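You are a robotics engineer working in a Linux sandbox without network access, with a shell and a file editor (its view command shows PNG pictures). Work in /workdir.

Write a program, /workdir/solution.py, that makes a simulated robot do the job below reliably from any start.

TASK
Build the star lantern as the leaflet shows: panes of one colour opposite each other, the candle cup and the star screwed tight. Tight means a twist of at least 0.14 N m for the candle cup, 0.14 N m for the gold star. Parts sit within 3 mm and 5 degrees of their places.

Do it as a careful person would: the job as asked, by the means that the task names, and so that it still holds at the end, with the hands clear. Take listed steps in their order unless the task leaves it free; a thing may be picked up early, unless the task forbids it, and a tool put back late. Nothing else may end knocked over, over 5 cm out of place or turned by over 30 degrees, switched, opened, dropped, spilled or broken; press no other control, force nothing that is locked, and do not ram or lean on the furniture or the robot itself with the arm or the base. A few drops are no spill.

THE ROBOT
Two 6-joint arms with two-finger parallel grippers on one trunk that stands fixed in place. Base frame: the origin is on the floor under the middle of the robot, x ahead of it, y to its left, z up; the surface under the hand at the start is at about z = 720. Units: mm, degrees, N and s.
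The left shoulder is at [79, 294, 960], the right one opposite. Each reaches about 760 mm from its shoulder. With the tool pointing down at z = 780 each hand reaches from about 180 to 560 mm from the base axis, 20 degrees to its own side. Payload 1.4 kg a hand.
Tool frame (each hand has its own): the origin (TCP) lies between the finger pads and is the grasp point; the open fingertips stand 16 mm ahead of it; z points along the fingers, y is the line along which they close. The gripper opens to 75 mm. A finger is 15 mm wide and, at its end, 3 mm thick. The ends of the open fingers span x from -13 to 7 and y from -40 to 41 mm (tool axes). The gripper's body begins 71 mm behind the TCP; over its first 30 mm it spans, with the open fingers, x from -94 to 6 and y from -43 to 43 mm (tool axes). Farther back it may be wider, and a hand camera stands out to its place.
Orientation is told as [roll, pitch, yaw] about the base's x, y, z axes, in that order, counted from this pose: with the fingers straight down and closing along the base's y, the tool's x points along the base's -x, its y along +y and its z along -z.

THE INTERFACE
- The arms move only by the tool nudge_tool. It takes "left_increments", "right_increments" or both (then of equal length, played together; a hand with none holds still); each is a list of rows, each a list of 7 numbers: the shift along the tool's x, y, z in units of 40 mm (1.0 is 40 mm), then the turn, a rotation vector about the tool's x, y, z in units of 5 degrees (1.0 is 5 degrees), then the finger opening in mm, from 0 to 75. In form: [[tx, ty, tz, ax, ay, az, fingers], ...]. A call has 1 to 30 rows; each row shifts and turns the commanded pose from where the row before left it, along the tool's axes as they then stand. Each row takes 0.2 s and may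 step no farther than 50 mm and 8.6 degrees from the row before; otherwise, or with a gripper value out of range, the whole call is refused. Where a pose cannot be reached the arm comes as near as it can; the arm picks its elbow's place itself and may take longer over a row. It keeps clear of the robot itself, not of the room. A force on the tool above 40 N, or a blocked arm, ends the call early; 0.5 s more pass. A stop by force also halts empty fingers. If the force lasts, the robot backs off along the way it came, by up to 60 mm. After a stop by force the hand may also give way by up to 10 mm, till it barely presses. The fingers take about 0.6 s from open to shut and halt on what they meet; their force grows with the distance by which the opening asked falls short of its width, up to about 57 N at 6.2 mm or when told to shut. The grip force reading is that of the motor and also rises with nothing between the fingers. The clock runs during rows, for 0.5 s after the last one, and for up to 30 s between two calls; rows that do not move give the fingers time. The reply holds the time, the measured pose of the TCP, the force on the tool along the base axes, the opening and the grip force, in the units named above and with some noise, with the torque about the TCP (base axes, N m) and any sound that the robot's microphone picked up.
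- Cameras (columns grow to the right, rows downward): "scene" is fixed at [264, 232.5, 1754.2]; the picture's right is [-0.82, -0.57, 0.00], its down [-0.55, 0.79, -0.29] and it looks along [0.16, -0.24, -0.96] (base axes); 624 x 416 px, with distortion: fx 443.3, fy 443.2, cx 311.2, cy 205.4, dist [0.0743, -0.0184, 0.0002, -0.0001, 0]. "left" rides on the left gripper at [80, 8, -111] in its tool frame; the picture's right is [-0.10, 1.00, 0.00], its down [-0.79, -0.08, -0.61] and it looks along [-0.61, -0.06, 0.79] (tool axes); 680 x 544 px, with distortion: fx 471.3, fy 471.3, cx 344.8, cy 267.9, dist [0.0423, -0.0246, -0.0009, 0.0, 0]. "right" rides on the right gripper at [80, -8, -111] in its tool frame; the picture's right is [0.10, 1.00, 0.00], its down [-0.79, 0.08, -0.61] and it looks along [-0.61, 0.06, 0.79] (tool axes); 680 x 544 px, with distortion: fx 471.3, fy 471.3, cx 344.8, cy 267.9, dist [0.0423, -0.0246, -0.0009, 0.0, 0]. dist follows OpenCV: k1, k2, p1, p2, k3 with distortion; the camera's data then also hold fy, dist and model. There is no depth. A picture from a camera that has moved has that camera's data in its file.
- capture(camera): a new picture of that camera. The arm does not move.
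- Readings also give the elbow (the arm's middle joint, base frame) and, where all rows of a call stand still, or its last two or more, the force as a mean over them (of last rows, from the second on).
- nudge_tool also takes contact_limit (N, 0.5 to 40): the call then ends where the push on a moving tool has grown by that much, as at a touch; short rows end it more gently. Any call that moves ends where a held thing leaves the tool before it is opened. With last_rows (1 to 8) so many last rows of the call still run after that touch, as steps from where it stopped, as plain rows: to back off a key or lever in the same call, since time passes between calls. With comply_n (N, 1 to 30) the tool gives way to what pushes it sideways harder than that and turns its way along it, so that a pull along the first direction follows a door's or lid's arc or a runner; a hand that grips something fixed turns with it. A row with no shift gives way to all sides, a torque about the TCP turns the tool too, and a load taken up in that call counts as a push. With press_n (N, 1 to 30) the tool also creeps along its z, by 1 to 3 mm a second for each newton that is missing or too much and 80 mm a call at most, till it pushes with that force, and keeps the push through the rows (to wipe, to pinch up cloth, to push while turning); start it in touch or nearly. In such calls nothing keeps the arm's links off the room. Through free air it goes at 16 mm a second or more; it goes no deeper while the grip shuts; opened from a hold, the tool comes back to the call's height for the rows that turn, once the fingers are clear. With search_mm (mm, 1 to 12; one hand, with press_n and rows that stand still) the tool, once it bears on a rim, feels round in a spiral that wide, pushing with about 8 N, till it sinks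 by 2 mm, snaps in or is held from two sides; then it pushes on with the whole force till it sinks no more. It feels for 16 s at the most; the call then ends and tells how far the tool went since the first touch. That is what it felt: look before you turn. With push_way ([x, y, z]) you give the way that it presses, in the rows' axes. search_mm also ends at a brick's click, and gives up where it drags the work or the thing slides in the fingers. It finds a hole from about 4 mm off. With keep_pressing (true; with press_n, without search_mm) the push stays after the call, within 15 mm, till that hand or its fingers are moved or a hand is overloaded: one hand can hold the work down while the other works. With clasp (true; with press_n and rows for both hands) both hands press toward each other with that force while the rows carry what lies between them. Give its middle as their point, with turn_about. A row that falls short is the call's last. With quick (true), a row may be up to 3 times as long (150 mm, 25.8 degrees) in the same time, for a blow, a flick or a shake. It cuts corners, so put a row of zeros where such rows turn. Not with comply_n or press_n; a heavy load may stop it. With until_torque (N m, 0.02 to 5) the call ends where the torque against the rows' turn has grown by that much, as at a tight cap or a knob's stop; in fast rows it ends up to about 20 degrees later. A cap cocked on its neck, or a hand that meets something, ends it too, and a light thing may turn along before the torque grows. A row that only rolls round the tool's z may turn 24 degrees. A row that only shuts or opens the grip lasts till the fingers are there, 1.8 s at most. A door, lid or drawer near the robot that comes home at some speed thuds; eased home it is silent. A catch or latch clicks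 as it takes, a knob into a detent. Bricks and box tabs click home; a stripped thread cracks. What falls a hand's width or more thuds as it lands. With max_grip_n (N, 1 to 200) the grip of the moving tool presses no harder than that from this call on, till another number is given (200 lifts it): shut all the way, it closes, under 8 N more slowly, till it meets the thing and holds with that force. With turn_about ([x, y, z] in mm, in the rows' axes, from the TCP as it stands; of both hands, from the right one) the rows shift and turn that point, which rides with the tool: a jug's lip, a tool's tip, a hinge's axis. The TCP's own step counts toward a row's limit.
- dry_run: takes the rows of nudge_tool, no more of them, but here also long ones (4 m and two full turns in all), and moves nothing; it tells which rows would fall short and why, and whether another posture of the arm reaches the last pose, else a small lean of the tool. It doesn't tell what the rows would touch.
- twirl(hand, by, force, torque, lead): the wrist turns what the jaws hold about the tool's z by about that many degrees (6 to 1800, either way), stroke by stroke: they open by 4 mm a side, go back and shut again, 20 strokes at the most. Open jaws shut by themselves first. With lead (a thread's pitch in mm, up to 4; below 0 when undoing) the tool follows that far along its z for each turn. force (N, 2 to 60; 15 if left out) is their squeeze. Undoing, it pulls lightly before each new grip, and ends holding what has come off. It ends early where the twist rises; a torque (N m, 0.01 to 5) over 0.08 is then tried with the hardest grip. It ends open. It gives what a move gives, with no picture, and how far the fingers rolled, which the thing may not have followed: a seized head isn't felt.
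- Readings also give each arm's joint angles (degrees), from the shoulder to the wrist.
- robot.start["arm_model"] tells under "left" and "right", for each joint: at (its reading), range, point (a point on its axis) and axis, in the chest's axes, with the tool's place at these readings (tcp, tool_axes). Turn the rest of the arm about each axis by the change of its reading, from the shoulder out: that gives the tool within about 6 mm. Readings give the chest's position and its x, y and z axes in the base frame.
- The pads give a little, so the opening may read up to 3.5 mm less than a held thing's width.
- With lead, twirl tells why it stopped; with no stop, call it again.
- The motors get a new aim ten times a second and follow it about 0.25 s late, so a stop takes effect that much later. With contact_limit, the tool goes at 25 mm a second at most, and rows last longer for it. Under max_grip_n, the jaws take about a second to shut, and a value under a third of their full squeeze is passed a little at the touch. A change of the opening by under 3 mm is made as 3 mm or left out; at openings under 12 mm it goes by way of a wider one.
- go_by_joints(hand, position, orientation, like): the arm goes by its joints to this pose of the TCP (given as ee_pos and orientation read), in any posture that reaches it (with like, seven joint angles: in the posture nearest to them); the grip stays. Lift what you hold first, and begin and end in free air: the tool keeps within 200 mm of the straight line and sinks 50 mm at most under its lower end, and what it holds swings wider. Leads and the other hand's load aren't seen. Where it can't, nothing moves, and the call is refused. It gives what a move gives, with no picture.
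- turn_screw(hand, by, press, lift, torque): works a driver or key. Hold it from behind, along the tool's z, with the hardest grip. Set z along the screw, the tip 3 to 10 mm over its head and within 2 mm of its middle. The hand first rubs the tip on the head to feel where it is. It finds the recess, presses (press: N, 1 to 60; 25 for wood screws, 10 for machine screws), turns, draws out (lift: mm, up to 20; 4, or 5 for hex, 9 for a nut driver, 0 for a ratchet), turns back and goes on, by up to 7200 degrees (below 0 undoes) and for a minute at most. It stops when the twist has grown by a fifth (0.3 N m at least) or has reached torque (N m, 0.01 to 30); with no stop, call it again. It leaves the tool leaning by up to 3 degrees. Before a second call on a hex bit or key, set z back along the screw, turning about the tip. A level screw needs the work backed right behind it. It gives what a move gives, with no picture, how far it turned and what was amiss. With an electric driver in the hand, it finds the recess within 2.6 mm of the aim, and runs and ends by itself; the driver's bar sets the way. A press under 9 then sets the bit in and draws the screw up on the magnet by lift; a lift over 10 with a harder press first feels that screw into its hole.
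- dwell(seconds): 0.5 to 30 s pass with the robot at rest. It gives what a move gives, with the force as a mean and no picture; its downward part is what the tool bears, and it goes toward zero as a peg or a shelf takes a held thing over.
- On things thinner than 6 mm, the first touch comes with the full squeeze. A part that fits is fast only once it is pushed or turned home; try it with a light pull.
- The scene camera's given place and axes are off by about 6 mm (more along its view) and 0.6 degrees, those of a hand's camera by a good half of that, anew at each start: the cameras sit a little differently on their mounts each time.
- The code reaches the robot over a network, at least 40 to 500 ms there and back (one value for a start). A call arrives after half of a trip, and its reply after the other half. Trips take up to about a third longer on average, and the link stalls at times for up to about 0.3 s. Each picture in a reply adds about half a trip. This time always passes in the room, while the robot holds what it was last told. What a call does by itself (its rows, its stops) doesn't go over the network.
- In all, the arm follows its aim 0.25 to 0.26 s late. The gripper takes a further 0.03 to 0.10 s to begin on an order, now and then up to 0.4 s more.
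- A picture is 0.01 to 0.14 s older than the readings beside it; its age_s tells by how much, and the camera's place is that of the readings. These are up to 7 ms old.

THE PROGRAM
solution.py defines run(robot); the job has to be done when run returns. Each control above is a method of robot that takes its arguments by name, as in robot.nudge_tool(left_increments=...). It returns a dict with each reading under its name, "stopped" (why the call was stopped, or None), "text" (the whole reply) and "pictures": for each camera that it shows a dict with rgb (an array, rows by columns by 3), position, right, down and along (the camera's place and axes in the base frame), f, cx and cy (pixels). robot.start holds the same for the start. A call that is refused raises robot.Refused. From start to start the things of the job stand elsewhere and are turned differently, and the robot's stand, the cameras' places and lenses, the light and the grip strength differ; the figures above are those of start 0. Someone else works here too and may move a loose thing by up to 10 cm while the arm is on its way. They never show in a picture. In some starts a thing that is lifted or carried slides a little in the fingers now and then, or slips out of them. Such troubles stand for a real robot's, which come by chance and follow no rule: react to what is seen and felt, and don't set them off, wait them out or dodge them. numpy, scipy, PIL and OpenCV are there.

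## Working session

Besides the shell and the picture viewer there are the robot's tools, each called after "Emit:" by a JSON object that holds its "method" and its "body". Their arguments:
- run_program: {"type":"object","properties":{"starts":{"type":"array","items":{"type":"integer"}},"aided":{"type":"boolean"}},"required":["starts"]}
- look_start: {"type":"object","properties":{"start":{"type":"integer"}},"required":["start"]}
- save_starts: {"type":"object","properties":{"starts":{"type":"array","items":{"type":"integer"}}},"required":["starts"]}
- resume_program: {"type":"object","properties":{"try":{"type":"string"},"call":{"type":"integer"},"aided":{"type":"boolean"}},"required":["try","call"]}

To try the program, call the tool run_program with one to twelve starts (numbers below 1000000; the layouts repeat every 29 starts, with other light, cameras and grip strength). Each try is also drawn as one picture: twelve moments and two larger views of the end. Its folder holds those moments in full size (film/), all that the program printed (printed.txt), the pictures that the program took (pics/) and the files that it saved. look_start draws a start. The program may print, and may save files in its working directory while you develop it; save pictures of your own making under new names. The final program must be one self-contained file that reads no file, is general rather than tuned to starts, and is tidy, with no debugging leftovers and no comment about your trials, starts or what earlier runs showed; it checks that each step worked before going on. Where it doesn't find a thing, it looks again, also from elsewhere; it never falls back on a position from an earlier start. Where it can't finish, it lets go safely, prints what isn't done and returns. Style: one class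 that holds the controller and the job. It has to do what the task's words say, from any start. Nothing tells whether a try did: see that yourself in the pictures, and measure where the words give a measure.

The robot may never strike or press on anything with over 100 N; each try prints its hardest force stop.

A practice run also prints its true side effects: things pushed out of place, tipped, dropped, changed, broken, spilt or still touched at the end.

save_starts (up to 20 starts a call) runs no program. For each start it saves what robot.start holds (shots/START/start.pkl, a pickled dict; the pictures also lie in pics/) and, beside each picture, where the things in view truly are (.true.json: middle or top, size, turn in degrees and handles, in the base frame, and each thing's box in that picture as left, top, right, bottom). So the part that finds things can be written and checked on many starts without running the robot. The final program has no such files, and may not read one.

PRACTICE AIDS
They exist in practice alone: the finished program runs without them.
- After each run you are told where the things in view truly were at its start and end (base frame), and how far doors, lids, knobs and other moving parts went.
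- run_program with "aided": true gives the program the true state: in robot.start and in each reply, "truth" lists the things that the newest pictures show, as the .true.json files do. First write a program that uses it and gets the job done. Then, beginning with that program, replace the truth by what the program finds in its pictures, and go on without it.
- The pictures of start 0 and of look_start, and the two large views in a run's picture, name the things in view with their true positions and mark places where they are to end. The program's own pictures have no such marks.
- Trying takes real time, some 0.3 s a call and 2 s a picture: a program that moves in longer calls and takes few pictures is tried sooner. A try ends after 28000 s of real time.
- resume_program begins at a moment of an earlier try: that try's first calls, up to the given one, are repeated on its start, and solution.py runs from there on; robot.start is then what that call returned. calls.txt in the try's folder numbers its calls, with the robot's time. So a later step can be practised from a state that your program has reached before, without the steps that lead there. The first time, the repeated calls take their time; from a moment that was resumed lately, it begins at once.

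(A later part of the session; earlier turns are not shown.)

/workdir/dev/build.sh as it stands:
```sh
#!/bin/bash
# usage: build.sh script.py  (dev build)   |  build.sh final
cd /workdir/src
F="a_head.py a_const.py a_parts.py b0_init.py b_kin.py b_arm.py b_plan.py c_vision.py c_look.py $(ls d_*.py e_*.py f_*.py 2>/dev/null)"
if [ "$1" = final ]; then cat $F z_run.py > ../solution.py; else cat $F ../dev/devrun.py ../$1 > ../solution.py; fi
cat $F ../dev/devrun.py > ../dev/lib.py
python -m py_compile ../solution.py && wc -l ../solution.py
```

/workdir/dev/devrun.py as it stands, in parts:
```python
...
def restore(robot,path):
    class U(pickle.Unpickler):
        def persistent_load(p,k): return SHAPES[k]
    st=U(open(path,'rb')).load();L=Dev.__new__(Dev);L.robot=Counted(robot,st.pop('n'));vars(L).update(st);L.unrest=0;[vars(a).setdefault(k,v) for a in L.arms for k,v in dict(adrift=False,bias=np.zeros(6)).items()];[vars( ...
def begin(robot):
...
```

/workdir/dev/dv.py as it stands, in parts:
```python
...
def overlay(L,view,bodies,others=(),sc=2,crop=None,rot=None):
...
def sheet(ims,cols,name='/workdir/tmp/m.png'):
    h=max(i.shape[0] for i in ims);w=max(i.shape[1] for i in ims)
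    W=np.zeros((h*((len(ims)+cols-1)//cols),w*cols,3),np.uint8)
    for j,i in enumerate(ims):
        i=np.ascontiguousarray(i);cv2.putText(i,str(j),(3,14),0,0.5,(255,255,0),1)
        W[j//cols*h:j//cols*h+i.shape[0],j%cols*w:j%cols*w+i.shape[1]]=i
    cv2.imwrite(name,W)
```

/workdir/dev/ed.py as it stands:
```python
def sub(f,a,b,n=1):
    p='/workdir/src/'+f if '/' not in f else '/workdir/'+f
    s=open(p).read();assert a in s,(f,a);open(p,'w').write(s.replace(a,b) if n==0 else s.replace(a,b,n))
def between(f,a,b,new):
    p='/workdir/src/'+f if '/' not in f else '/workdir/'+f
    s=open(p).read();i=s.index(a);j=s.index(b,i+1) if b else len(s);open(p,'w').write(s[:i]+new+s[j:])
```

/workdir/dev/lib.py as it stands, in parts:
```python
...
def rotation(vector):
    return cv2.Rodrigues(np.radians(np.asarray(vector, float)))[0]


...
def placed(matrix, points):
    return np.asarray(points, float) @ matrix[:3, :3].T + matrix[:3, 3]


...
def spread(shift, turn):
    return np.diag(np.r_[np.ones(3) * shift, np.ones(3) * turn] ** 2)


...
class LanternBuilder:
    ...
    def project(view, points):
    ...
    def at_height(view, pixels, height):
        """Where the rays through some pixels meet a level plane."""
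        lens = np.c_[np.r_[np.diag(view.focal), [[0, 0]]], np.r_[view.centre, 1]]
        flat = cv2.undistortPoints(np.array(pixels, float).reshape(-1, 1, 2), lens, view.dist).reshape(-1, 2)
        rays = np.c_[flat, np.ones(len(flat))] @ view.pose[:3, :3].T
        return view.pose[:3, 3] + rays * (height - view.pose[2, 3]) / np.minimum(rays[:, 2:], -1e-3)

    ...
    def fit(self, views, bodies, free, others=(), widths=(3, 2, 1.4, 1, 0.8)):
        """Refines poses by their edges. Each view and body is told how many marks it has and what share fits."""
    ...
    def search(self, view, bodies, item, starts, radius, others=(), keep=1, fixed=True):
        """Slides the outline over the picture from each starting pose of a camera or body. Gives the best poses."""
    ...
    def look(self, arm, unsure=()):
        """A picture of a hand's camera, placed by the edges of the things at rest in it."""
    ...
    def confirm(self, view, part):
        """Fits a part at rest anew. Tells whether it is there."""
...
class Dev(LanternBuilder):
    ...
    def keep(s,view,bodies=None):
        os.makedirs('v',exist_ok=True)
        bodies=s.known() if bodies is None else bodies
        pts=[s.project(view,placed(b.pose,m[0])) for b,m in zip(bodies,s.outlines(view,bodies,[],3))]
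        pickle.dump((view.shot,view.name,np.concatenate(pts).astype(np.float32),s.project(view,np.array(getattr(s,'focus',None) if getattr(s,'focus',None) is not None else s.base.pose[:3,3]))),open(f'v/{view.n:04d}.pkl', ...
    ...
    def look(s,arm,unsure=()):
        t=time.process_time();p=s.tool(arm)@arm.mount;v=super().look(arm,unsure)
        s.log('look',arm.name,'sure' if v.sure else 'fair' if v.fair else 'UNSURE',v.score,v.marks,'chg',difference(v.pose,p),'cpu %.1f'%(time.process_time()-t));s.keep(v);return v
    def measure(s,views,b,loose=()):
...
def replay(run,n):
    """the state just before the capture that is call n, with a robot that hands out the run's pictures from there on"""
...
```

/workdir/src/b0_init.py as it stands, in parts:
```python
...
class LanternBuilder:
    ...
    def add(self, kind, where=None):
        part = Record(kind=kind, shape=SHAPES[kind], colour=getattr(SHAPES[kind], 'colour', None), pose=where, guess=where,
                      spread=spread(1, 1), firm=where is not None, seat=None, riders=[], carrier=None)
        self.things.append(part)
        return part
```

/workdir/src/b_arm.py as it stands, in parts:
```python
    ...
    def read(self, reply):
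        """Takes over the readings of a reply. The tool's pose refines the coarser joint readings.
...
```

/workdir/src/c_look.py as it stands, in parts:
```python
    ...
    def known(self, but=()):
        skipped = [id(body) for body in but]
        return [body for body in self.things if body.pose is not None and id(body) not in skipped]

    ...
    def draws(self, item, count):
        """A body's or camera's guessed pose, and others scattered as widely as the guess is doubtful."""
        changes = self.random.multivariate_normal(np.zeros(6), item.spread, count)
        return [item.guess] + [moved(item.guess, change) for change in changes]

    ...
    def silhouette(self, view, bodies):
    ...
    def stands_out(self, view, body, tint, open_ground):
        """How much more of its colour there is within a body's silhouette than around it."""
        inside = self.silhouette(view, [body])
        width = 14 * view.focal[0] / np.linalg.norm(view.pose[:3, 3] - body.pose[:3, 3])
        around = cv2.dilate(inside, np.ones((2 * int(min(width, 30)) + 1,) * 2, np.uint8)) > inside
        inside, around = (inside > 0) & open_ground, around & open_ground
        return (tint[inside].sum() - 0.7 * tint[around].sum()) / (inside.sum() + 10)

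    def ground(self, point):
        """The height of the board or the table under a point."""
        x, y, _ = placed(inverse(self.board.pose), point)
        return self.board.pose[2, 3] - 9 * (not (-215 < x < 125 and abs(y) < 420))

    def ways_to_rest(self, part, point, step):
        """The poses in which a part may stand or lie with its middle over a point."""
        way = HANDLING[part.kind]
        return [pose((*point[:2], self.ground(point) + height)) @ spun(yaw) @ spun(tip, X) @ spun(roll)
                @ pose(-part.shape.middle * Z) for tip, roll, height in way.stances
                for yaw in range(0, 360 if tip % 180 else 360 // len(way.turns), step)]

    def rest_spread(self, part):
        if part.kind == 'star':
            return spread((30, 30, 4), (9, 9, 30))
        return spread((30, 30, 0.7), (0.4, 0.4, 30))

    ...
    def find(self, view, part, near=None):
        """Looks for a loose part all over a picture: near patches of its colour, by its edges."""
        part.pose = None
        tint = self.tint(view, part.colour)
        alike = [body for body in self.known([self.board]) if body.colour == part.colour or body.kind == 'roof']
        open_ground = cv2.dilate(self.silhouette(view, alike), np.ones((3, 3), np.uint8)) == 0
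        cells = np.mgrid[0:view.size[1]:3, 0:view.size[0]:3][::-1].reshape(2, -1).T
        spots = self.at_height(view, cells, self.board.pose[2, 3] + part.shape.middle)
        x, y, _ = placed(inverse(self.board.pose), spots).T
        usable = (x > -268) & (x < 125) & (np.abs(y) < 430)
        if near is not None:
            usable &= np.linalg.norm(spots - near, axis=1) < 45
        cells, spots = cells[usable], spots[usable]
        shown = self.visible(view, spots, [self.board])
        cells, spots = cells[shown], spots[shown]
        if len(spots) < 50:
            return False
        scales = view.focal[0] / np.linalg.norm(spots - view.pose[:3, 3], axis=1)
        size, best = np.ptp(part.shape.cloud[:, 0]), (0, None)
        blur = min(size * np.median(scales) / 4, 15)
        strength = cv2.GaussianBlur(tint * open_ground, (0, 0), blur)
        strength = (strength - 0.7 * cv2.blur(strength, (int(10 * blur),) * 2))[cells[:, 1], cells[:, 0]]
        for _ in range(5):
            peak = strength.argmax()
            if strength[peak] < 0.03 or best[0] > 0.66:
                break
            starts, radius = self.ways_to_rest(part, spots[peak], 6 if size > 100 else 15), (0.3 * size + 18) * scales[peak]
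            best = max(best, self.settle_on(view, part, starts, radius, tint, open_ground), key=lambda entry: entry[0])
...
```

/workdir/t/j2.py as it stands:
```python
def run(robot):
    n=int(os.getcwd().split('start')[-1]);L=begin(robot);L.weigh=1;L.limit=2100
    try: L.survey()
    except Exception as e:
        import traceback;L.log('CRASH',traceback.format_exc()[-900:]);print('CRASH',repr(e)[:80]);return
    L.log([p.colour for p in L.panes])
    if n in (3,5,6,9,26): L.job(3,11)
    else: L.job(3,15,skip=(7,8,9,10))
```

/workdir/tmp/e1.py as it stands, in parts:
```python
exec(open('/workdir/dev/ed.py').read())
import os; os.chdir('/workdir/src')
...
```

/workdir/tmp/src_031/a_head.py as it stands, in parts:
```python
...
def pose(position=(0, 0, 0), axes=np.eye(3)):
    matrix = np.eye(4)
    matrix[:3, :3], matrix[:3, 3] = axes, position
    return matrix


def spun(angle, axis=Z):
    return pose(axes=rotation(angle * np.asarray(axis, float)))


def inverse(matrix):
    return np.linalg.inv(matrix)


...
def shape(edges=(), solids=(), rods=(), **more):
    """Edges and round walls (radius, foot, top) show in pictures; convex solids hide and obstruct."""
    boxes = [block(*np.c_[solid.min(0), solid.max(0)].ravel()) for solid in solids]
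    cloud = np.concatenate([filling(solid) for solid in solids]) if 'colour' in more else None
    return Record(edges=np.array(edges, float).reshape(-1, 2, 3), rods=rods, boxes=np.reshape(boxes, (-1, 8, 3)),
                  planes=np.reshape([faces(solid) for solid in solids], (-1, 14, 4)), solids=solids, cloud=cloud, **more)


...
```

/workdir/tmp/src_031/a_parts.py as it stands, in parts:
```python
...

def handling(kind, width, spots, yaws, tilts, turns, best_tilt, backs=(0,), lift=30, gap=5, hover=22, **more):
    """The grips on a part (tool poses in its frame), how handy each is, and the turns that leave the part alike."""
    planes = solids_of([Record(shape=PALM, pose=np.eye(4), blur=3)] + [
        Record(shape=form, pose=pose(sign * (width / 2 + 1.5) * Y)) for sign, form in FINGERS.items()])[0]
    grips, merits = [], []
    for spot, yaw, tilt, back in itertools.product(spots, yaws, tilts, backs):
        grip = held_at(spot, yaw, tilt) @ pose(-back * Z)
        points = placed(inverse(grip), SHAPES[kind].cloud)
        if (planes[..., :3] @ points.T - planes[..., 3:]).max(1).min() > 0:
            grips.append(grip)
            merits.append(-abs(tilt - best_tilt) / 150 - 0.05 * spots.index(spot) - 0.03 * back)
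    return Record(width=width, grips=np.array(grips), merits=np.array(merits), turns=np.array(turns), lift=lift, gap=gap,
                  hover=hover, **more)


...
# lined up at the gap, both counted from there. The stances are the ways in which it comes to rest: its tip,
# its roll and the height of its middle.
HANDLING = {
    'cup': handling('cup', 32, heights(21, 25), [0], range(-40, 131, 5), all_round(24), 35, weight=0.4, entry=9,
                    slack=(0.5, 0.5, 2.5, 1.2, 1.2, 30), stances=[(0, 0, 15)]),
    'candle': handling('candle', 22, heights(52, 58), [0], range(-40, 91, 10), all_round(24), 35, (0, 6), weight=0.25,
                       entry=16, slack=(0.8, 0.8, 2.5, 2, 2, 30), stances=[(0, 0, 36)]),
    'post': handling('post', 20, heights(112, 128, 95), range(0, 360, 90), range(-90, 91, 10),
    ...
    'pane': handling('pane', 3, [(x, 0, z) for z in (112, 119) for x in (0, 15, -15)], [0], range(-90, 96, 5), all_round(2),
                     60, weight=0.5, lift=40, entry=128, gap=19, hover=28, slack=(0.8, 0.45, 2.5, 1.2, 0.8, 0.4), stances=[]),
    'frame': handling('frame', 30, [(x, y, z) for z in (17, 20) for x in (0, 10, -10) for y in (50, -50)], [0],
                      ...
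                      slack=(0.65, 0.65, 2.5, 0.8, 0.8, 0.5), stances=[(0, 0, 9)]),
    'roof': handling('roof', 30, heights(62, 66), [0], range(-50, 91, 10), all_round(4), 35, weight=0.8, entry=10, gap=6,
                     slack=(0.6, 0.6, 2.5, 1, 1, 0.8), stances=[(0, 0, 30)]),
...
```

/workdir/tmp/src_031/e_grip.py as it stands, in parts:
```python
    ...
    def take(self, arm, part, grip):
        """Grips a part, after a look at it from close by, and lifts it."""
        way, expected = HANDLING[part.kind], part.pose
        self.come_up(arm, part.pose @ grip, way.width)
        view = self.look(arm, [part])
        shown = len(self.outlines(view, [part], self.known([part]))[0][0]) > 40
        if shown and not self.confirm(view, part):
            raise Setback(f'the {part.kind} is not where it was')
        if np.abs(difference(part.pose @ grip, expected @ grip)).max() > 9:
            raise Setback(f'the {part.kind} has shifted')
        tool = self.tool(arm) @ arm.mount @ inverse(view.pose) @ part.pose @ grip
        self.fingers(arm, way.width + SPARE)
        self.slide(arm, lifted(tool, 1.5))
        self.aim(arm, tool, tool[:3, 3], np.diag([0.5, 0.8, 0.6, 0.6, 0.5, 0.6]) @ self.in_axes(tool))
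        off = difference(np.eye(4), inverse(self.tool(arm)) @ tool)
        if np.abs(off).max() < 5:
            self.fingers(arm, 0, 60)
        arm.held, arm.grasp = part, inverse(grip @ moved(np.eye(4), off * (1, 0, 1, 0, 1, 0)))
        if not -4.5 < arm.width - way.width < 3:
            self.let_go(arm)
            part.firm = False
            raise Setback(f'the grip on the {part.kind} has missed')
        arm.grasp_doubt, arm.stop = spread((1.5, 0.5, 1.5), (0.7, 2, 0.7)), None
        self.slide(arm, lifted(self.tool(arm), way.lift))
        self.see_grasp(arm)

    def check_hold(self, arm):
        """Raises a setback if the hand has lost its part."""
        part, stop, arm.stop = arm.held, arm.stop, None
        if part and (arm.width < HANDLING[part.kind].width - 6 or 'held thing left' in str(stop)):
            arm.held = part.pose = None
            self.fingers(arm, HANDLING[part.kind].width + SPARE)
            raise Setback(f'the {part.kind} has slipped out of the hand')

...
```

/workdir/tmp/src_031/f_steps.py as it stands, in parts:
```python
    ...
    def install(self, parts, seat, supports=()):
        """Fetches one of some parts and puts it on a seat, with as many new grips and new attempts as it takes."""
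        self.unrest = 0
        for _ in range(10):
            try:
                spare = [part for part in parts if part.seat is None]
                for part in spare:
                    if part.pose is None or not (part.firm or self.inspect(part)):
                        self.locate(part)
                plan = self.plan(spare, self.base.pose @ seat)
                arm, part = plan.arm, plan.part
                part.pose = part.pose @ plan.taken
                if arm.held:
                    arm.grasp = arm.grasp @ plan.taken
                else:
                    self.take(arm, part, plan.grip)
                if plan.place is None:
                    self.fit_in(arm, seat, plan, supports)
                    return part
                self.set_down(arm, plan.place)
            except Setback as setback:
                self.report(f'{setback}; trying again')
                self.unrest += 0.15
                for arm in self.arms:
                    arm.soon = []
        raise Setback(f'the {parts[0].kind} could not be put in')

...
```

```bash
cd /workdir; cat dev/dv.py; cat dev/sv.py; cat tmp/f1.py; nproc; free -g; df -h /workdir | tail -1; ls runs | tail -15
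```

```text
# development helpers (exec after the library)
import pickle,os,sys,time
np.set_printoptions(precision=2,suppress=True,linewidth=200)
def overlay(L,view,bodies,others=(),sc=2,crop=None,rot=None):
    im=cv2.resize(np.clip(view.image,0,255).astype(np.uint8)[...,::-1],None,fx=sc,fy=sc,interpolation=cv2.INTER_CUBIC)
    for b,m in zip(bodies,L.outlines(view,bodies,others,5.0/sc) if bodies else []):
        if not len(m[0]): continue
        for u in (L.project(view,placed(b.pose,m[0]))+0.5)*sc-0.5:
            im[int(round(u[1])),int(round(u[0]))]=(255,0,255)
            if sc>1.5: im[int(round(u[1])):int(round(u[1]))+2,int(round(u[0])):int(round(u[0]))+2]=(255,0,255)
    if crop is not None:
        c,r=crop;u=(L.project(view,np.array(c,float))*sc).astype(int);r=int(r*sc)
        im=cv2.copyMakeBorder(im,r,r,r,r,0);u=np.clip(u,0,np.array(view.size)*sc-1);im=im[u[1]:u[1]+2*r,u[0]:u[0]+2*r]
    return im[::-1,::-1] if (view.name!='scene' if rot is None else rot) else im
def sheet(ims,cols,name='/workdir/tmp/m.png'):
    h=max(i.shape[0] for i in ims);w=max(i.shape[1] for i in ims)
    W=np.zeros((h*((len(ims)+cols-1)//cols),w*cols,3),np.uint8)
    for j,i in enumerate(ims):
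        i=np.ascontiguousarray(i);cv2.putText(i,str(j),(3,14),0,0.5,(255,255,0),1)
        W[j//cols*h:j//cols*h+i.shape[0],j%cols*w:j%cols*w+i.shape[1]]=i
    cv2.imwrite(name,W)
# sv.py run n1,n2,.. [radius px around focus (0 = whole)] [cell size] [cols] : overlays of saved looks -> tmp/m.png
import sys,pickle,glob,os,cv2,numpy as np
run=glob.glob(f'/workdir/runs/{sys.argv[1]}*')[0];ns=[int(x) for x in sys.argv[2].split(',')]
r=int(sys.argv[3]) if len(sys.argv)>3 else 0;cell=int(sys.argv[4]) if len(sys.argv)>4 else 680;cols=int(sys.argv[5]) if len(sys.argv)>5 else 2
files=[f for f in sorted(glob.glob(run+'/pics/*.png'),key=lambda f:int(os.path.basename(f).split('_')[0])) if not os.path.basename(f).startswith('000_')]
out=[]
for n in ns:
    shot,name,pts,focus=pickle.load(open(f'{run}/v/{abs(n):04d}.pkl','rb'));im=cv2.imread(files[shot]);h,w=im.shape[:2]
    if r: x0,y0=int(np.clip(focus[0]-r,0,w-2*r)),int(np.clip(focus[1]-r,0,h-2*r));im=im[y0:y0+2*r,x0:x0+2*r]
    else: x0=y0=0
    sc=cell/im.shape[1];im=cv2.resize(im,None,fx=sc,fy=sc,interpolation=cv2.INTER_CUBIC)
    if n>0:
      for u in (pts-(x0,y0)+0.5)*sc-0.5: cv2.circle(im,tuple((u*8).astype(int)),7 if sc>1.4 else 4,(255,0,255),-1,cv2.LINE_AA,3)
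    if name!='scene': im=np.ascontiguousarray(im[::-1,::-1])
    cv2.putText(im,f'{n} {name}',(3,14),0,0.5,(255,255,0),1);out.append(im)
h=max(i.shape[0] for i in out);W=np.zeros((h*((len(out)+cols-1)//cols),cell*min(cols,len(out))+2,3),np.uint8)
for j,i in enumerate(out): W[j//cols*h:j//cols*h+i.shape[0],j%cols*cell:j%cols*cell+i.shape[1]]=i
cv2.imwrite('/workdir/tmp/m.png',W)
import sys;sys.path.insert(0,'/workdir/dev')
from lib import *
np.set_printoptions(precision=2,suppress=True,linewidth=220)
run='/workdir/runs/031_start26'
import glob;print(sorted(glob.glob(run+'/ck/012*'))[:8])
ims=[]
for n,cam in((122,'scene'),(126,'right'),(129,'right')):
    L=replay(run,n);part=[p for p in L.posts if p.pose is None][0]
    v=L.look_over() if cam=='scene' else L.look(L.arms[1])
    so=L.settle_on
    def s2(*a):
        r=so(*a);print('  peak',a[2][0][:3,3],r[0],part.score,None if r[1] is None else placed(r[1],78*Z));return r
    L.settle_on=s2
    print(n,L.find(v,part),part.merit)
    t=L.tint(v,'post');ims.append(cv2.resize(np.r_[v.image[...,::-1],np.dstack([t]*3)*255].astype(np.uint8),(400,600)))
cv2.imwrite('/workdir/tmp/m.png',np.hstack(ims))
2
               total        used        free      shared  buff/cache   available
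Mem:               3           0           3           0           0           3
Swap:              0           0           0
/dev/vda        252G  3.8G   78G   5% /
030_start3
030_start4
030_start5
030_start6
030_start9
031_start0
031_start1
031_start11
031_start14
031_start26
031_start3
031_start4
031_start5
031_start6
031_start9
```

```bash
cd /workdir; cat > tmp/e2.py <<'EOF'
exec(open('/workdir/dev/ed.py').read())
between('c_look.py','    def ways_to_rest(','    def rest_spread','''    def ways_to_rest(self, part, point, step, safe=False):
        """The poses in which a part may stand or lie with its middle over a point; if safe, without rolling away."""
        way = HANDLING[part.kind]
        return [pose((*point[:2], self.ground(point) + height)) @ spun(yaw) @ spun(tip, X) @ spun(roll)
                @ pose(-part.shape.middle * Z) for tip, roll, height in way.stances + ([] if safe else way.falls)
                for yaw in range(0, 360 if tip % 180 else 360 // len(way.turns), step)]

''')
sub('c_look.py','''self.board.pose[2, 3] + part.shape.middle)''','''self.board.pose[2, 3] + min(part.shape.middle, 20))''')
sub('c_look.py','''        size, best = np.ptp(part.shape.cloud[:, 0]), (0, None)
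        blur = min(size * np.median(scales) / 4, 15)''','''        sizes, best = np.ptp(part.shape.cloud, axis=0), (0, None)
        size, blur = sizes.max(), min(sizes[0] * np.median(scales) / 4, 15)''')
sub('a_parts.py','backs=(0,), lift=30, gap=5, hover=22, **more):','backs=(0,), lift=30, gap=5, hover=22, falls=(), **more):')
sub('a_parts.py','hover=hover, **more)','hover=hover, falls=list(falls), **more)')
sub('a_parts.py','stances=[(0, 0, 15)])','stances=[(0, 0, 15)], falls=[(90, 0, 16)])')
sub('a_parts.py','stances=[(0, 0, 36)])','stances=[(0, 0, 36)], falls=[(90, 0, 11)])')
sub('a_parts.py',"""# its roll and the height of its middle.""","""# its roll and the height of its middle. The falls are further stances that it may have after a drop.""")
sub('a_parts.py',"60, weight=0.5, lift=40","60, weight=0.4, lift=40")
sub('a_parts.py',"weight=0.8, entry=10","weight=1.5, entry=10")
sub('e_grip.py','''            arm.held = part.pose = None
''','''            arm.held, part.pose, part.firm = None, part.origin, False
''')
sub('e_grip.py','''        arm.held, arm.grasp = part, inverse(''','''        part.origin = part.pose
        arm.held, arm.grasp = part, inverse(''')
sub('b0_init.py','firm=where is not None, seat=None,','firm=where is not None, origin=where, seat=None,')
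sub('f_steps.py','''                spare = [part for part in parts if part.seat is None]
''','''                spare = [arm.held for arm in self.arms if arm.held] or [part for part in parts if part.seat is None]
''')
sub('dev/devrun.py',"dict(adrift=False,bias=np.zeros(6))","dict(adrift=False,bias=np.zeros(6),motors=a.joints)")
EOF
python tmp/e2.py; dev/build.sh t/j2.py; python tmp/f1.py; python - <<'EOF'
import pickle
sd=pickle.load(open('/workdir/tmp/sd.pkl','rb'))
print(len(sd));
for i,s in enumerate(sd): print(i,s[0].split('/')[-1],s[1],s[2],round(s[3]),s[5]['tilt'],s[5]['yaw'],s[5]['centre'][2],end=' | ')
print(sd[0])
EOF
```

```text
2006 ../solution.py
['/workdir/runs/031_start26/ck/0120.pkl', '/workdir/runs/031_start26/ck/0121.pkl', '/workdir/runs/031_start26/ck/0125.pkl', '/workdir/runs/031_start26/ck/0128.pkl']
  peak [ 445.34 -112.54  739.18] 0.39579894693302803 0.5963482121616727 [ 484.69 -159.01  739.21]
  peak [ 354.56 -156.49  730.18] 0.304359947638062 0.4231933093941486 [ 355.27 -219.53  730.18]
  peak [ 740.54 -232.34  739.18] 0.25802978281362476 0.41309407904275947 [ 751.33 -334.42  739.19]
  peak [367.92 216.12 730.18] 0.23326414635217546 0.3880686896797972 [351.95 142.46 730.17]
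  peak [ 376.56 -396.17  730.18] 0 0.0 None
122 True 0.39579894693302803
look right sure 0.83 374 chg [-0.14  4.81 -0.26  0.43  0.33 -0.07] cpu 0.5
  peak [ 500.82 -141.24  739.18] 0.3763237549957244 0.5255132379231442 [ 480.07 -172.74  746.01]
  peak [507.81 -55.75 739.18] 0.49477117096964834 0.7008533691982262 [ 491.16 -156.39  734.56]
  peak [368.87 214.76 730.18] 0.13165618146014066 0.2177177691335758 [409.01 178.01 731.54]
  peak [356.87 366.46 730.18] 0.18954941374853893 0.3149259294559511 [407.77 419.09 731.05]
  peak [610.51 314.53 739.18] 0.19295308979840953 0.34049324069498754 [609.34 221.88 739.13]
126 True 0.49477117096964834
look right sure 0.63 737 chg [-0.65  1.85  1.05  0.36  0.08 -0.7 ] cpu 0.6
  peak [504.65 -63.44 739.18] 0.506060483366955 0.7366674839215577 [ 489.9  -157.33  736.62]
  peak [ 497.9  -139.57  739.18] 0.5352645432605941 0.689906812777592 [ 484.29 -160.04  739.54]
  peak [ 582.31 -343.42  739.18] 0.20093075930778162 0.15961288283056782 [ 549.23 -437.2   738.03]
  peak [433.4  -43.03 739.18] 0.4030906834622165 0.6967894244182131 [ 475.47 -154.46  741.84]
  peak [690.42  -4.45 739.18] 0.26098799994109934 0.37024129164044095 [713.28 -67.15 739.39]
129 True 0.5352645432605941
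112
0 023_start0 18 right 376 105 36.0 737.0 | 1 023_start0 26 right 231 105 36.0 737.0 | 2 023_start0 256 right 206 105 36.0 737.0 | 3 023_start1 20 right 301 111 -26.0 735.0 | 4 023_start1 290 right 209 111 -26.0 735.0 | 5 031_start0 26 right 374 105 36.0 737.0 | 6 031_start0 193 left 375 105 36.0 737.0 | 7 031_start0 198 left 372 105 36.0 737.0 | 8 031_start0 204 left 363 105 36.0 737.0 | 9 031_start0 208 left 363 105 36.0 737.0 | 10 031_start1 28 right 299 111 -26.0 735.0 | 11 031_start1 418 right 208 111 -26.0 735.0 | 12 031_start1 422 left 273 111 -26.0 735.0 | 13 031_start1 431 right 194 111 -26.0 735.0 | 14 031_start1 434 right 228 111 -26.0 735.0 | 15 031_start1 448 right 211 111 -26.0 735.0 | 16 031_start1 452 left 272 111 -26.0 735.0 | 17 031_start1 459 right 192 111 -26.0 735.0 | 18 031_start1 462 right 231 111 -26.0 735.0 | 19 031_start1 466 right 176 111 -26.0 735.0 | 20 031_start11 12 left 331 106 -69.0 737.0 | 21 031_start11 177 right 328 106 -69.0 737.0 | 22 031_start11 182 right 328 106 -69.0 737.0 | 23 031_start11 193 right 328 106 -69.0 737.0 | 24 031_start11 197 right 328 106 -69.0 737.0 | 25 031_start11 204 right 328 106 -69.0 737.0 | 26 031_start11 215 right 328 106 -69.0 737.0 | 27 031_start11 221 right 328 106 -69.0 737.0 | 28 031_start11 234 right 328 106 -69.0 737.0 | 29 031_start11 284 left 378 106 -69.0 737.0 | 30 031_start11 292 left 377 106 -69.0 737.0 | 31 031_start11 299 left 377 106 -69.0 737.0 | 32 031_start11 310 left 377 106 -69.0 737.0 | 33 031_start11 317 left 377 106 -69.0 737.0 | 34 031_start11 321 left 377 106 -69.0 737.0 | 35 031_start11 325 left 377 106 -69.0 737.0 | 36 031_start11 389 left 378 106 -69.0 737.0 | 37 031_start11 394 left 377 106 -69.0 737.0 | 38 031_start11 405 left 377 106 -69.0 737.0 | 39 031_start11 410 left 378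 106 -69.0 737.0 | 40 031_start11 420 left 378 106 -69.0 737.0 | 41 031_start11 428 left 378 106 -69.0 737.0 | 42 031_start11 433 left 378 106 -69.0 737.0 | 43 031_start11 448 left 376 106 -69.0 737.0 | 44 031_start11 454 left 377 106 -69.0 737.0 | 45 031_start11 465 left 377 106 -69.0 737.0 | 46 031_start11 474 left 377 106 -69.0 737.0 | 47 031_start11 483 left 377 106 -69.0 737.0 | 48 031_start11 488 left 377 106 -69.0 737.0 | 49 031_start11 496 left 377 106 -69.0 737.0 | 50 031_start11 506 left 379 106 -69.0 737.0 | 51 031_start11 511 left 379 106 -69.0 737.0 | 52 031_start11 519 left 379 106 -69.0 737.0 | 53 031_start11 528 left 379 106 -69.0 737.0 | 54 031_start11 539 left 379 106 -69.0 737.0 | 55 031_start11 616 right 257 106 -69.0 737.0 | 56 031_start11 626 right 314 106 -69.0 737.0 | 57 031_start11 629 right 353 106 -69.0 737.0 | 58 031_start11 695 right 256 106 -69.0 737.0 | 59 031_start11 705 right 320 106 -69.0 737.0 | 60 031_start11 732 left 373 106 -69.0 737.0 | 61 031_start11 751 right 257 106 -69.0 737.0 | 62 031_start11 761 right 320 106 -69.0 737.0 | 63 031_start11 814 right 257 106 -69.0 737.0 | 64 031_start11 824 right 321 106 -69.0 737.0 | 65 031_start11 852 left 281 106 -69.0 737.0 | 66 031_start11 861 left 367 106 -69.0 737.0 | 67 031_start11 883 right 258 106 -69.0 737.0 | 68 031_start11 894 right 324 106 -69.0 737.0 | 69 031_start14 11 left 367 106 -16.0 737.0 | 70 031_start14 157 right 299 106 -16.0 737.0 | 71 031_start14 162 right 297 106 -16.0 737.0 | 72 031_start14 167 right 297 106 -16.0 737.0 | 73 031_start14 179 right 297 106 -16.0 737.0 | 74 031_start14 365 right 211 106 -16.0 737.0 | 75 031_start26 129 right 283 102 -172.0 729.0 | 76 031_start26 141 right 300 102 -172.0 729.0 | 77 031_start26 159 right 282 102 -172.0 729.0 | 78 031_start26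 177 right 292 102 -172.0 729.0 | 79 031_start26 199 right 283 102 -172.0 729.0 | 80 031_start26 211 right 300 102 -172.0 729.0 | 81 031_start26 229 right 242 102 -172.0 729.0 | 82 031_start26 248 right 360 102 -172.0 729.0 | 83 031_start26 266 right 282 102 -172.0 729.0 | 84 031_start26 285 right 313 102 -172.0 729.0 | 85 031_start26 304 right 283 102 -172.0 729.0 | 86 031_start26 325 right 307 102 -172.0 729.0 | 87 031_start26 344 right 284 102 -172.0 729.0 | 88 031_start26 359 right 327 102 -172.0 729.0 | 89 031_start26 378 right 225 102 -172.0 729.0 | 90 031_start26 397 right 314 102 -172.0 729.0 | 91 031_start3 26 right 378 106 46.0 737.0 | 92 031_start3 29 right 334 106 46.0 737.0 | 93 031_start4 279 left 237 89 112.0 733.0 | 94 031_start4 512 right 220 89 112.0 733.0 | 95 031_start4 526 right 211 89 112.0 733.0 | 96 031_start4 532 right 214 89 112.0 733.0 | 97 031_start4 536 left 316 89 112.0 733.0 | 98 031_start4 542 right 224 89 112.0 733.0 | 99 031_start4 551 left 200 89 112.0 733.0 | 100 031_start6 12 left 296 106 -169.0 737.0 | 101 031_start6 25 right 325 106 -169.0 737.0 | 102 031_start6 28 right 365 106 -169.0 737.0 | 103 031_start6 31 right 295 106 -169.0 737.0 | 104 031_start6 190 left 338 106 -169.0 737.0 | 105 031_start6 194 left 335 106 -169.0 737.0 | 106 031_start6 201 left 335 106 -169.0 737.0 | 107 031_start6 212 left 335 106 -169.0 737.0 | 108 031_start9 26 right 358 106 85.0 737.0 | 109 031_start9 155 left 285 106 85.0 737.0 | 110 031_start9 163 left 281 106 85.0 737.0 | 111 031_start9 173 left 312 106 85.0 737.0 | ('/workdir/runs/023_start0', 18, 'right', np.float64(376.06955430515285), array([375.97082535, -82.83395199, 736.72518135]), {'name': 'gold star', 'centre': [357.0, -75.0, 737.0], 'size': [42.0, 26.0, 55.0], 'yaw': 36.0, 'tilt': 105, 'foot_top_z':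 [714.0, 761.0]})
```

```bash
cd /workdir; cat > tmp/s1.py <<'EOF'
import sys;sys.path.insert(0,'/workdir/dev')
from lib import *
sd=pickle.load(open('/workdir/tmp/sd.pkl','rb'))
out=[];keep=[]
for i in (1,2,4,11,12,13,19,55,74,89,93,94,96,99,103,109,3,10,14,17,18,58,65,75,81,95,98,100,110,92):
    run,n,cam,d,c,t=sd[i]
    L=replay(run,n);L.log=lambda *a:0
    arm=L.arms[cam=='right']
    if not hasattr(L,'star'): print('nostar',i);continue
    v=L.look(arm,[L.star]);
    keep.append((i,run,n,cam))
    if len(out)<16:
        u=L.project(v,c).astype(int);r=int(40*471/d)
        tint=L.tint(v,'brass')
        def crop(im):
            im=cv2.copyMakeBorder(im,200,200,200,200,0);return cv2.resize(im[u[1]+200-r:u[1]+200+r,u[0]+200-r:u[0]+200+r],(170,170),interpolation=cv2.INTER_CUBIC)[::-1,::-1]
        out.append(np.hstack([crop(v.image[...,::-1].clip(0,255).astype(np.uint8)),crop((np.dstack([tint]*3)*255).astype(np.uint8))]))
sheet(out,4)
EOF
python tmp/s1.py
```

```text
(no output)
```

View /workdir/tmp/m.png

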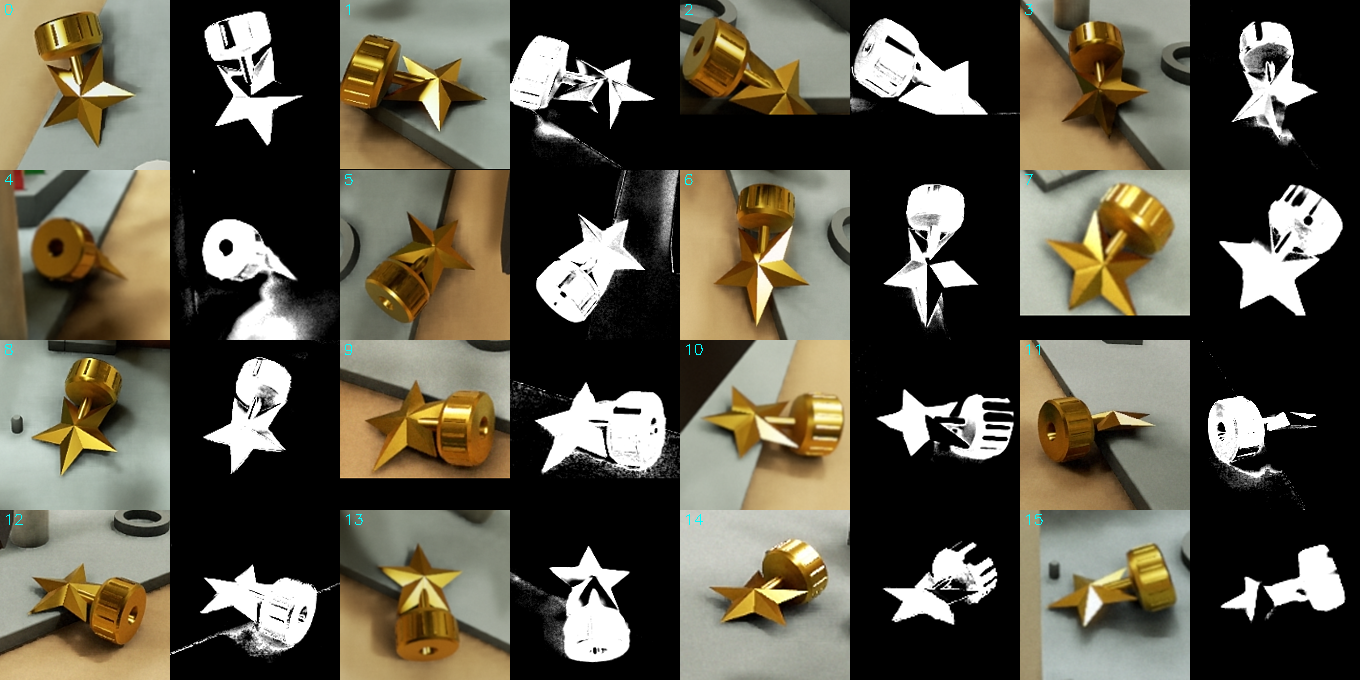

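```bash
cd /workdir; cat > tmp/e3.py <<'EOF'
exec(open('/workdir/dev/ed.py').read())
between('c_look.py','    def settle_on(','    def find(self','''    def by_colour(self, view, part, starts, radius, tint):
        """Slides a part's silhouette from each starting pose over a map of its colour. Gives the poses, best first."""
        span, found = int(radius), []
        tint = np.pad(tint.astype(np.float32) - 0.4, span)
        for start in starts:
            inside = self.silhouette(view, [Record(shape=part.shape, pose=start)])
            x, y, width, height = cv2.boundingRect(inside)
            if width:
                _, best, _, cell = cv2.minMaxLoc(cv2.matchTemplate(
                    tint[y:y + height + 2 * span, x:x + width + 2 * span],
                    inside[y:y + height, x:x + width].astype(np.float32), cv2.TM_CCORR))
                middle = placed(start, part.shape.middle * Z)
                shifted = self.at_height(view, self.project(view, middle) + cell - span, middle[2])[0]
                found.append((best, pose(shifted - middle) @ start))
        return [entry[1] for entry in sorted(found, key=lambda entry: -entry[0])]

    def settle_on(self, view, part, starts, radius, tint, open_ground):
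        """Fits a part at rest from several starting poses. Gives its merit by edges and colour, and its pose."""
        part.spread, others, best, candidates = self.rest_spread(part), self.known([part]), (0, None), []
        if part.kind == 'star':
            for part.guess in self.by_colour(view, part, starts, radius, tint * open_ground)[:6]:
                part.spread = spread(3, (7, 7, 7))
                candidates += self.search(view, [part], part, self.draws(part, 12), radius / 8, others, 2)
        else:
            for tipped in {round(start[2, 2], 2) for start in starts}:
                alike = [start for start in starts if round(start[2, 2], 2) == tipped]
                candidates += self.search(view, [part], part, alike, radius, others, 2 + len(alike) // 12, fixed=False)
        for candidate in candidates:
            part.pose = part.guess = candidate
            self.fit([view], [part], [part], others)
            colour = 0.8 if part.kind == 'roof' else self.stands_out(view, part, tint, open_ground)
            merit = part.score * (0.5 + 0.6 * np.clip(colour, -0.3, 0.8))
            best = max(best, (merit, part.pose), key=lambda entry: entry[0])
        return best

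''')
EOF
python tmp/e3.py; dev/build.sh t/j2.py; cat > tmp/s2.py <<'EOF'
import sys;sys.path.insert(0,'/workdir/dev')
from lib import *
sd=pickle.load(open('/workdir/tmp/sd.pkl','rb'))
ids=[int(x) for x in sys.argv[1].split(',')] if len(sys.argv)>1 else (1,2,4,11,12,13,19,55,74,89,93,94,96,99,103,109,3,10,14,17,18,58,65,75,81,95,98,100,110,92)
out=[]
for i in ids:
    run,n,cam,d,c,t=sd[i]
    L=replay(run,n);L.log=lambda *a:0
    arm=L.arms[cam=='right'];p=L.star
    v=L.look(arm,[p]);t0=time.process_time()
    ok=L.find(v,p,c+(6,-6,0));t1=time.process_time()-t0
    if not ok: print(i,'none');continue
    m=p.merit;cf=L.confirm(v,p)
    e=placed(p.pose,27.5*Z)-c;ax=rotation([0,0,t['yaw']])@rotation([t['tilt'],0,0])[:,2]
    print(i,f'd{d:.0f} merit {m:.2f} score {p.score:.2f} {cf}',e,'tilt %.0f/%d'%(np.degrees(np.arccos(p.pose[2,2])),t['tilt']),'axis %.0f'%np.degrees(np.arccos(ax@p.pose[:3,2])),'roll %.0f'%np.degrees(np.arcsin(p.pose[2,0])),'low %.1f'%min(q[2]-L.ground(q) for q in placed(p.pose,p.shape.cloud)),'cpu %.1f'%t1)
    im=overlay(L,v,[p],sc=2,crop=(c,40*471/d));out.append(cv2.resize(im,(220,220)))
sheet(out[:24],6)
EOF
python tmp/s2.py
```

```text
2028 ../solution.py
1 d231 merit 0.71 score 0.76 True [-0.04 -0.17  2.14] tilt 106/105 axis 4 roll 11 low 0.9 cpu 1.0
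2 d206 merit 0.52 score 0.63 True [ 3.72  4.91 -3.38] tilt 104/105 axis 3 roll 12 low -4.9 cpu 2.7
4 d209 merit 0.37 score 0.44 False [-2.34  3.98 -2.46] tilt 117/111 axis 10 roll 3 low -2.0 cpu 2.4
11 none
12 d273 merit 0.48 score 0.57 True [ 1.26 -0.35 -0.22] tilt 114/111 axis 13 roll 21 low -1.1 cpu 2.7
13 d194 merit 0.68 score 0.76 True [-1.07  0.81  1.21] tilt 113/111 axis 9 roll 26 low 0.2 cpu 3.5
19 d176 merit 0.38 score 0.80 True [-1.39 -0.87  1.41] tilt 113/111 axis 8 roll 25 low 0.3 cpu 2.6
55 d257 merit 0.68 score 0.69 True [-0.87 -2.12  2.18] tilt 105/106 axis 3 roll -11 low 0.8 cpu 1.1
74 d211 merit 0.76 score 0.78 True [-1.54 -0.65  2.79] tilt 105/106 axis 3 roll 11 low 1.5 cpu 1.1
89 d225 merit 0.62 score 0.69 True [-2.69 -0.79  2.54] tilt 103/102 axis 3 roll -15 low 1.5 cpu 1.9
93 d237 merit 0.55 score 0.65 True [-0.24  3.44  3.8 ] tilt 89/89 axis 1 roll -10 low 2.9 cpu 2.1
94 d220 merit 0.43 score 0.50 False [-7.72 13.71 -5.31] tilt 103/89 axis 44 roll -4 low -7.4 cpu 1.8
96 d214 merit 0.37 score 0.43 False [ 1.56  0.26 -5.52] tilt 99/89 axis 11 roll 6 low -7.3 cpu 2.0
99 d200 merit 0.43 score 0.70 True [-2.15  1.35  3.37] tilt 90/89 axis 1 roll -10 low 2.5 cpu 2.1
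103 d295 merit 0.69 score 0.77 True [-0.98  0.83  0.73] tilt 106/106 axis 0 roll 0 low 0.1 cpu 0.9
109 d285 merit 0.65 score 0.72 True [-0.44  1.13  2.69] tilt 105/106 axis 3 roll 11 low 1.3 cpu 2.6
3 d301 merit 0.48 score 0.72 True [-2.23  2.27  3.07] tilt 112/111 axis 12 roll 28 low 1.8 cpu 1.5
10 d299 merit 0.41 score 0.44 False [ 1.5   0.49 -0.76] tilt 111/111 axis 9 roll 3 low -2.2 cpu 1.4
14 d228 merit 0.37 score 0.45 False [13.53  1.    6.68] tilt 95/111 axis 58 roll 1 low 1.3 cpu 3.0
17 d192 merit 0.51 score 0.66 True [ 2.15 -0.86 -5.28] tilt 111/111 axis 6 roll 24 low -6.9 cpu 2.3
18 d231 merit 0.56 score 0.67 True [-0.17 -0.78 -1.77] tilt 111/111 axis 6 roll 25 low -3.4 cpu 1.1
58 d256 merit 0.66 score 0.69 True [-1.08 -2.12  2.22] tilt 105/106 axis 3 roll -11 low 0.8 cpu 0.8
65 d281 merit 0.53 score 0.61 True [-1.42  2.08  2.29] tilt 106/106 axis 3 roll -12 low 1.2 cpu 2.2
75 d283 merit 0.48 score 0.67 True [-2.66 -0.15  2.21] tilt 103/102 axis 3 roll -14 low 1.2 cpu 1.4
81 d242 merit 0.65 score 0.73 True [-1.75 -1.31  2.3 ] tilt 103/102 axis 4 roll -15 low 1.4 cpu 1.0
95 none
98 d224 merit 0.47 score 0.66 True [-2.65  0.62  2.98] tilt 90/89 axis 2 roll -9 low 2.1 cpu 2.3
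100 d296 merit 0.65 score 0.67 True [-0.61  0.31  0.73] tilt 106/106 axis 0 roll -0 low 0.2 cpu 2.0
110 d281 merit 0.66 score 0.74 True [-0.18  2.47  3.87] tilt 105/106 axis 3 roll 11 low 2.5 cpu 2.3
92 d334 merit 0.61 score 0.64 True [ 0.31 -0.95 -0.54] tilt 106/106 axis 1 roll 0 low -1.2 cpu 1.3
```

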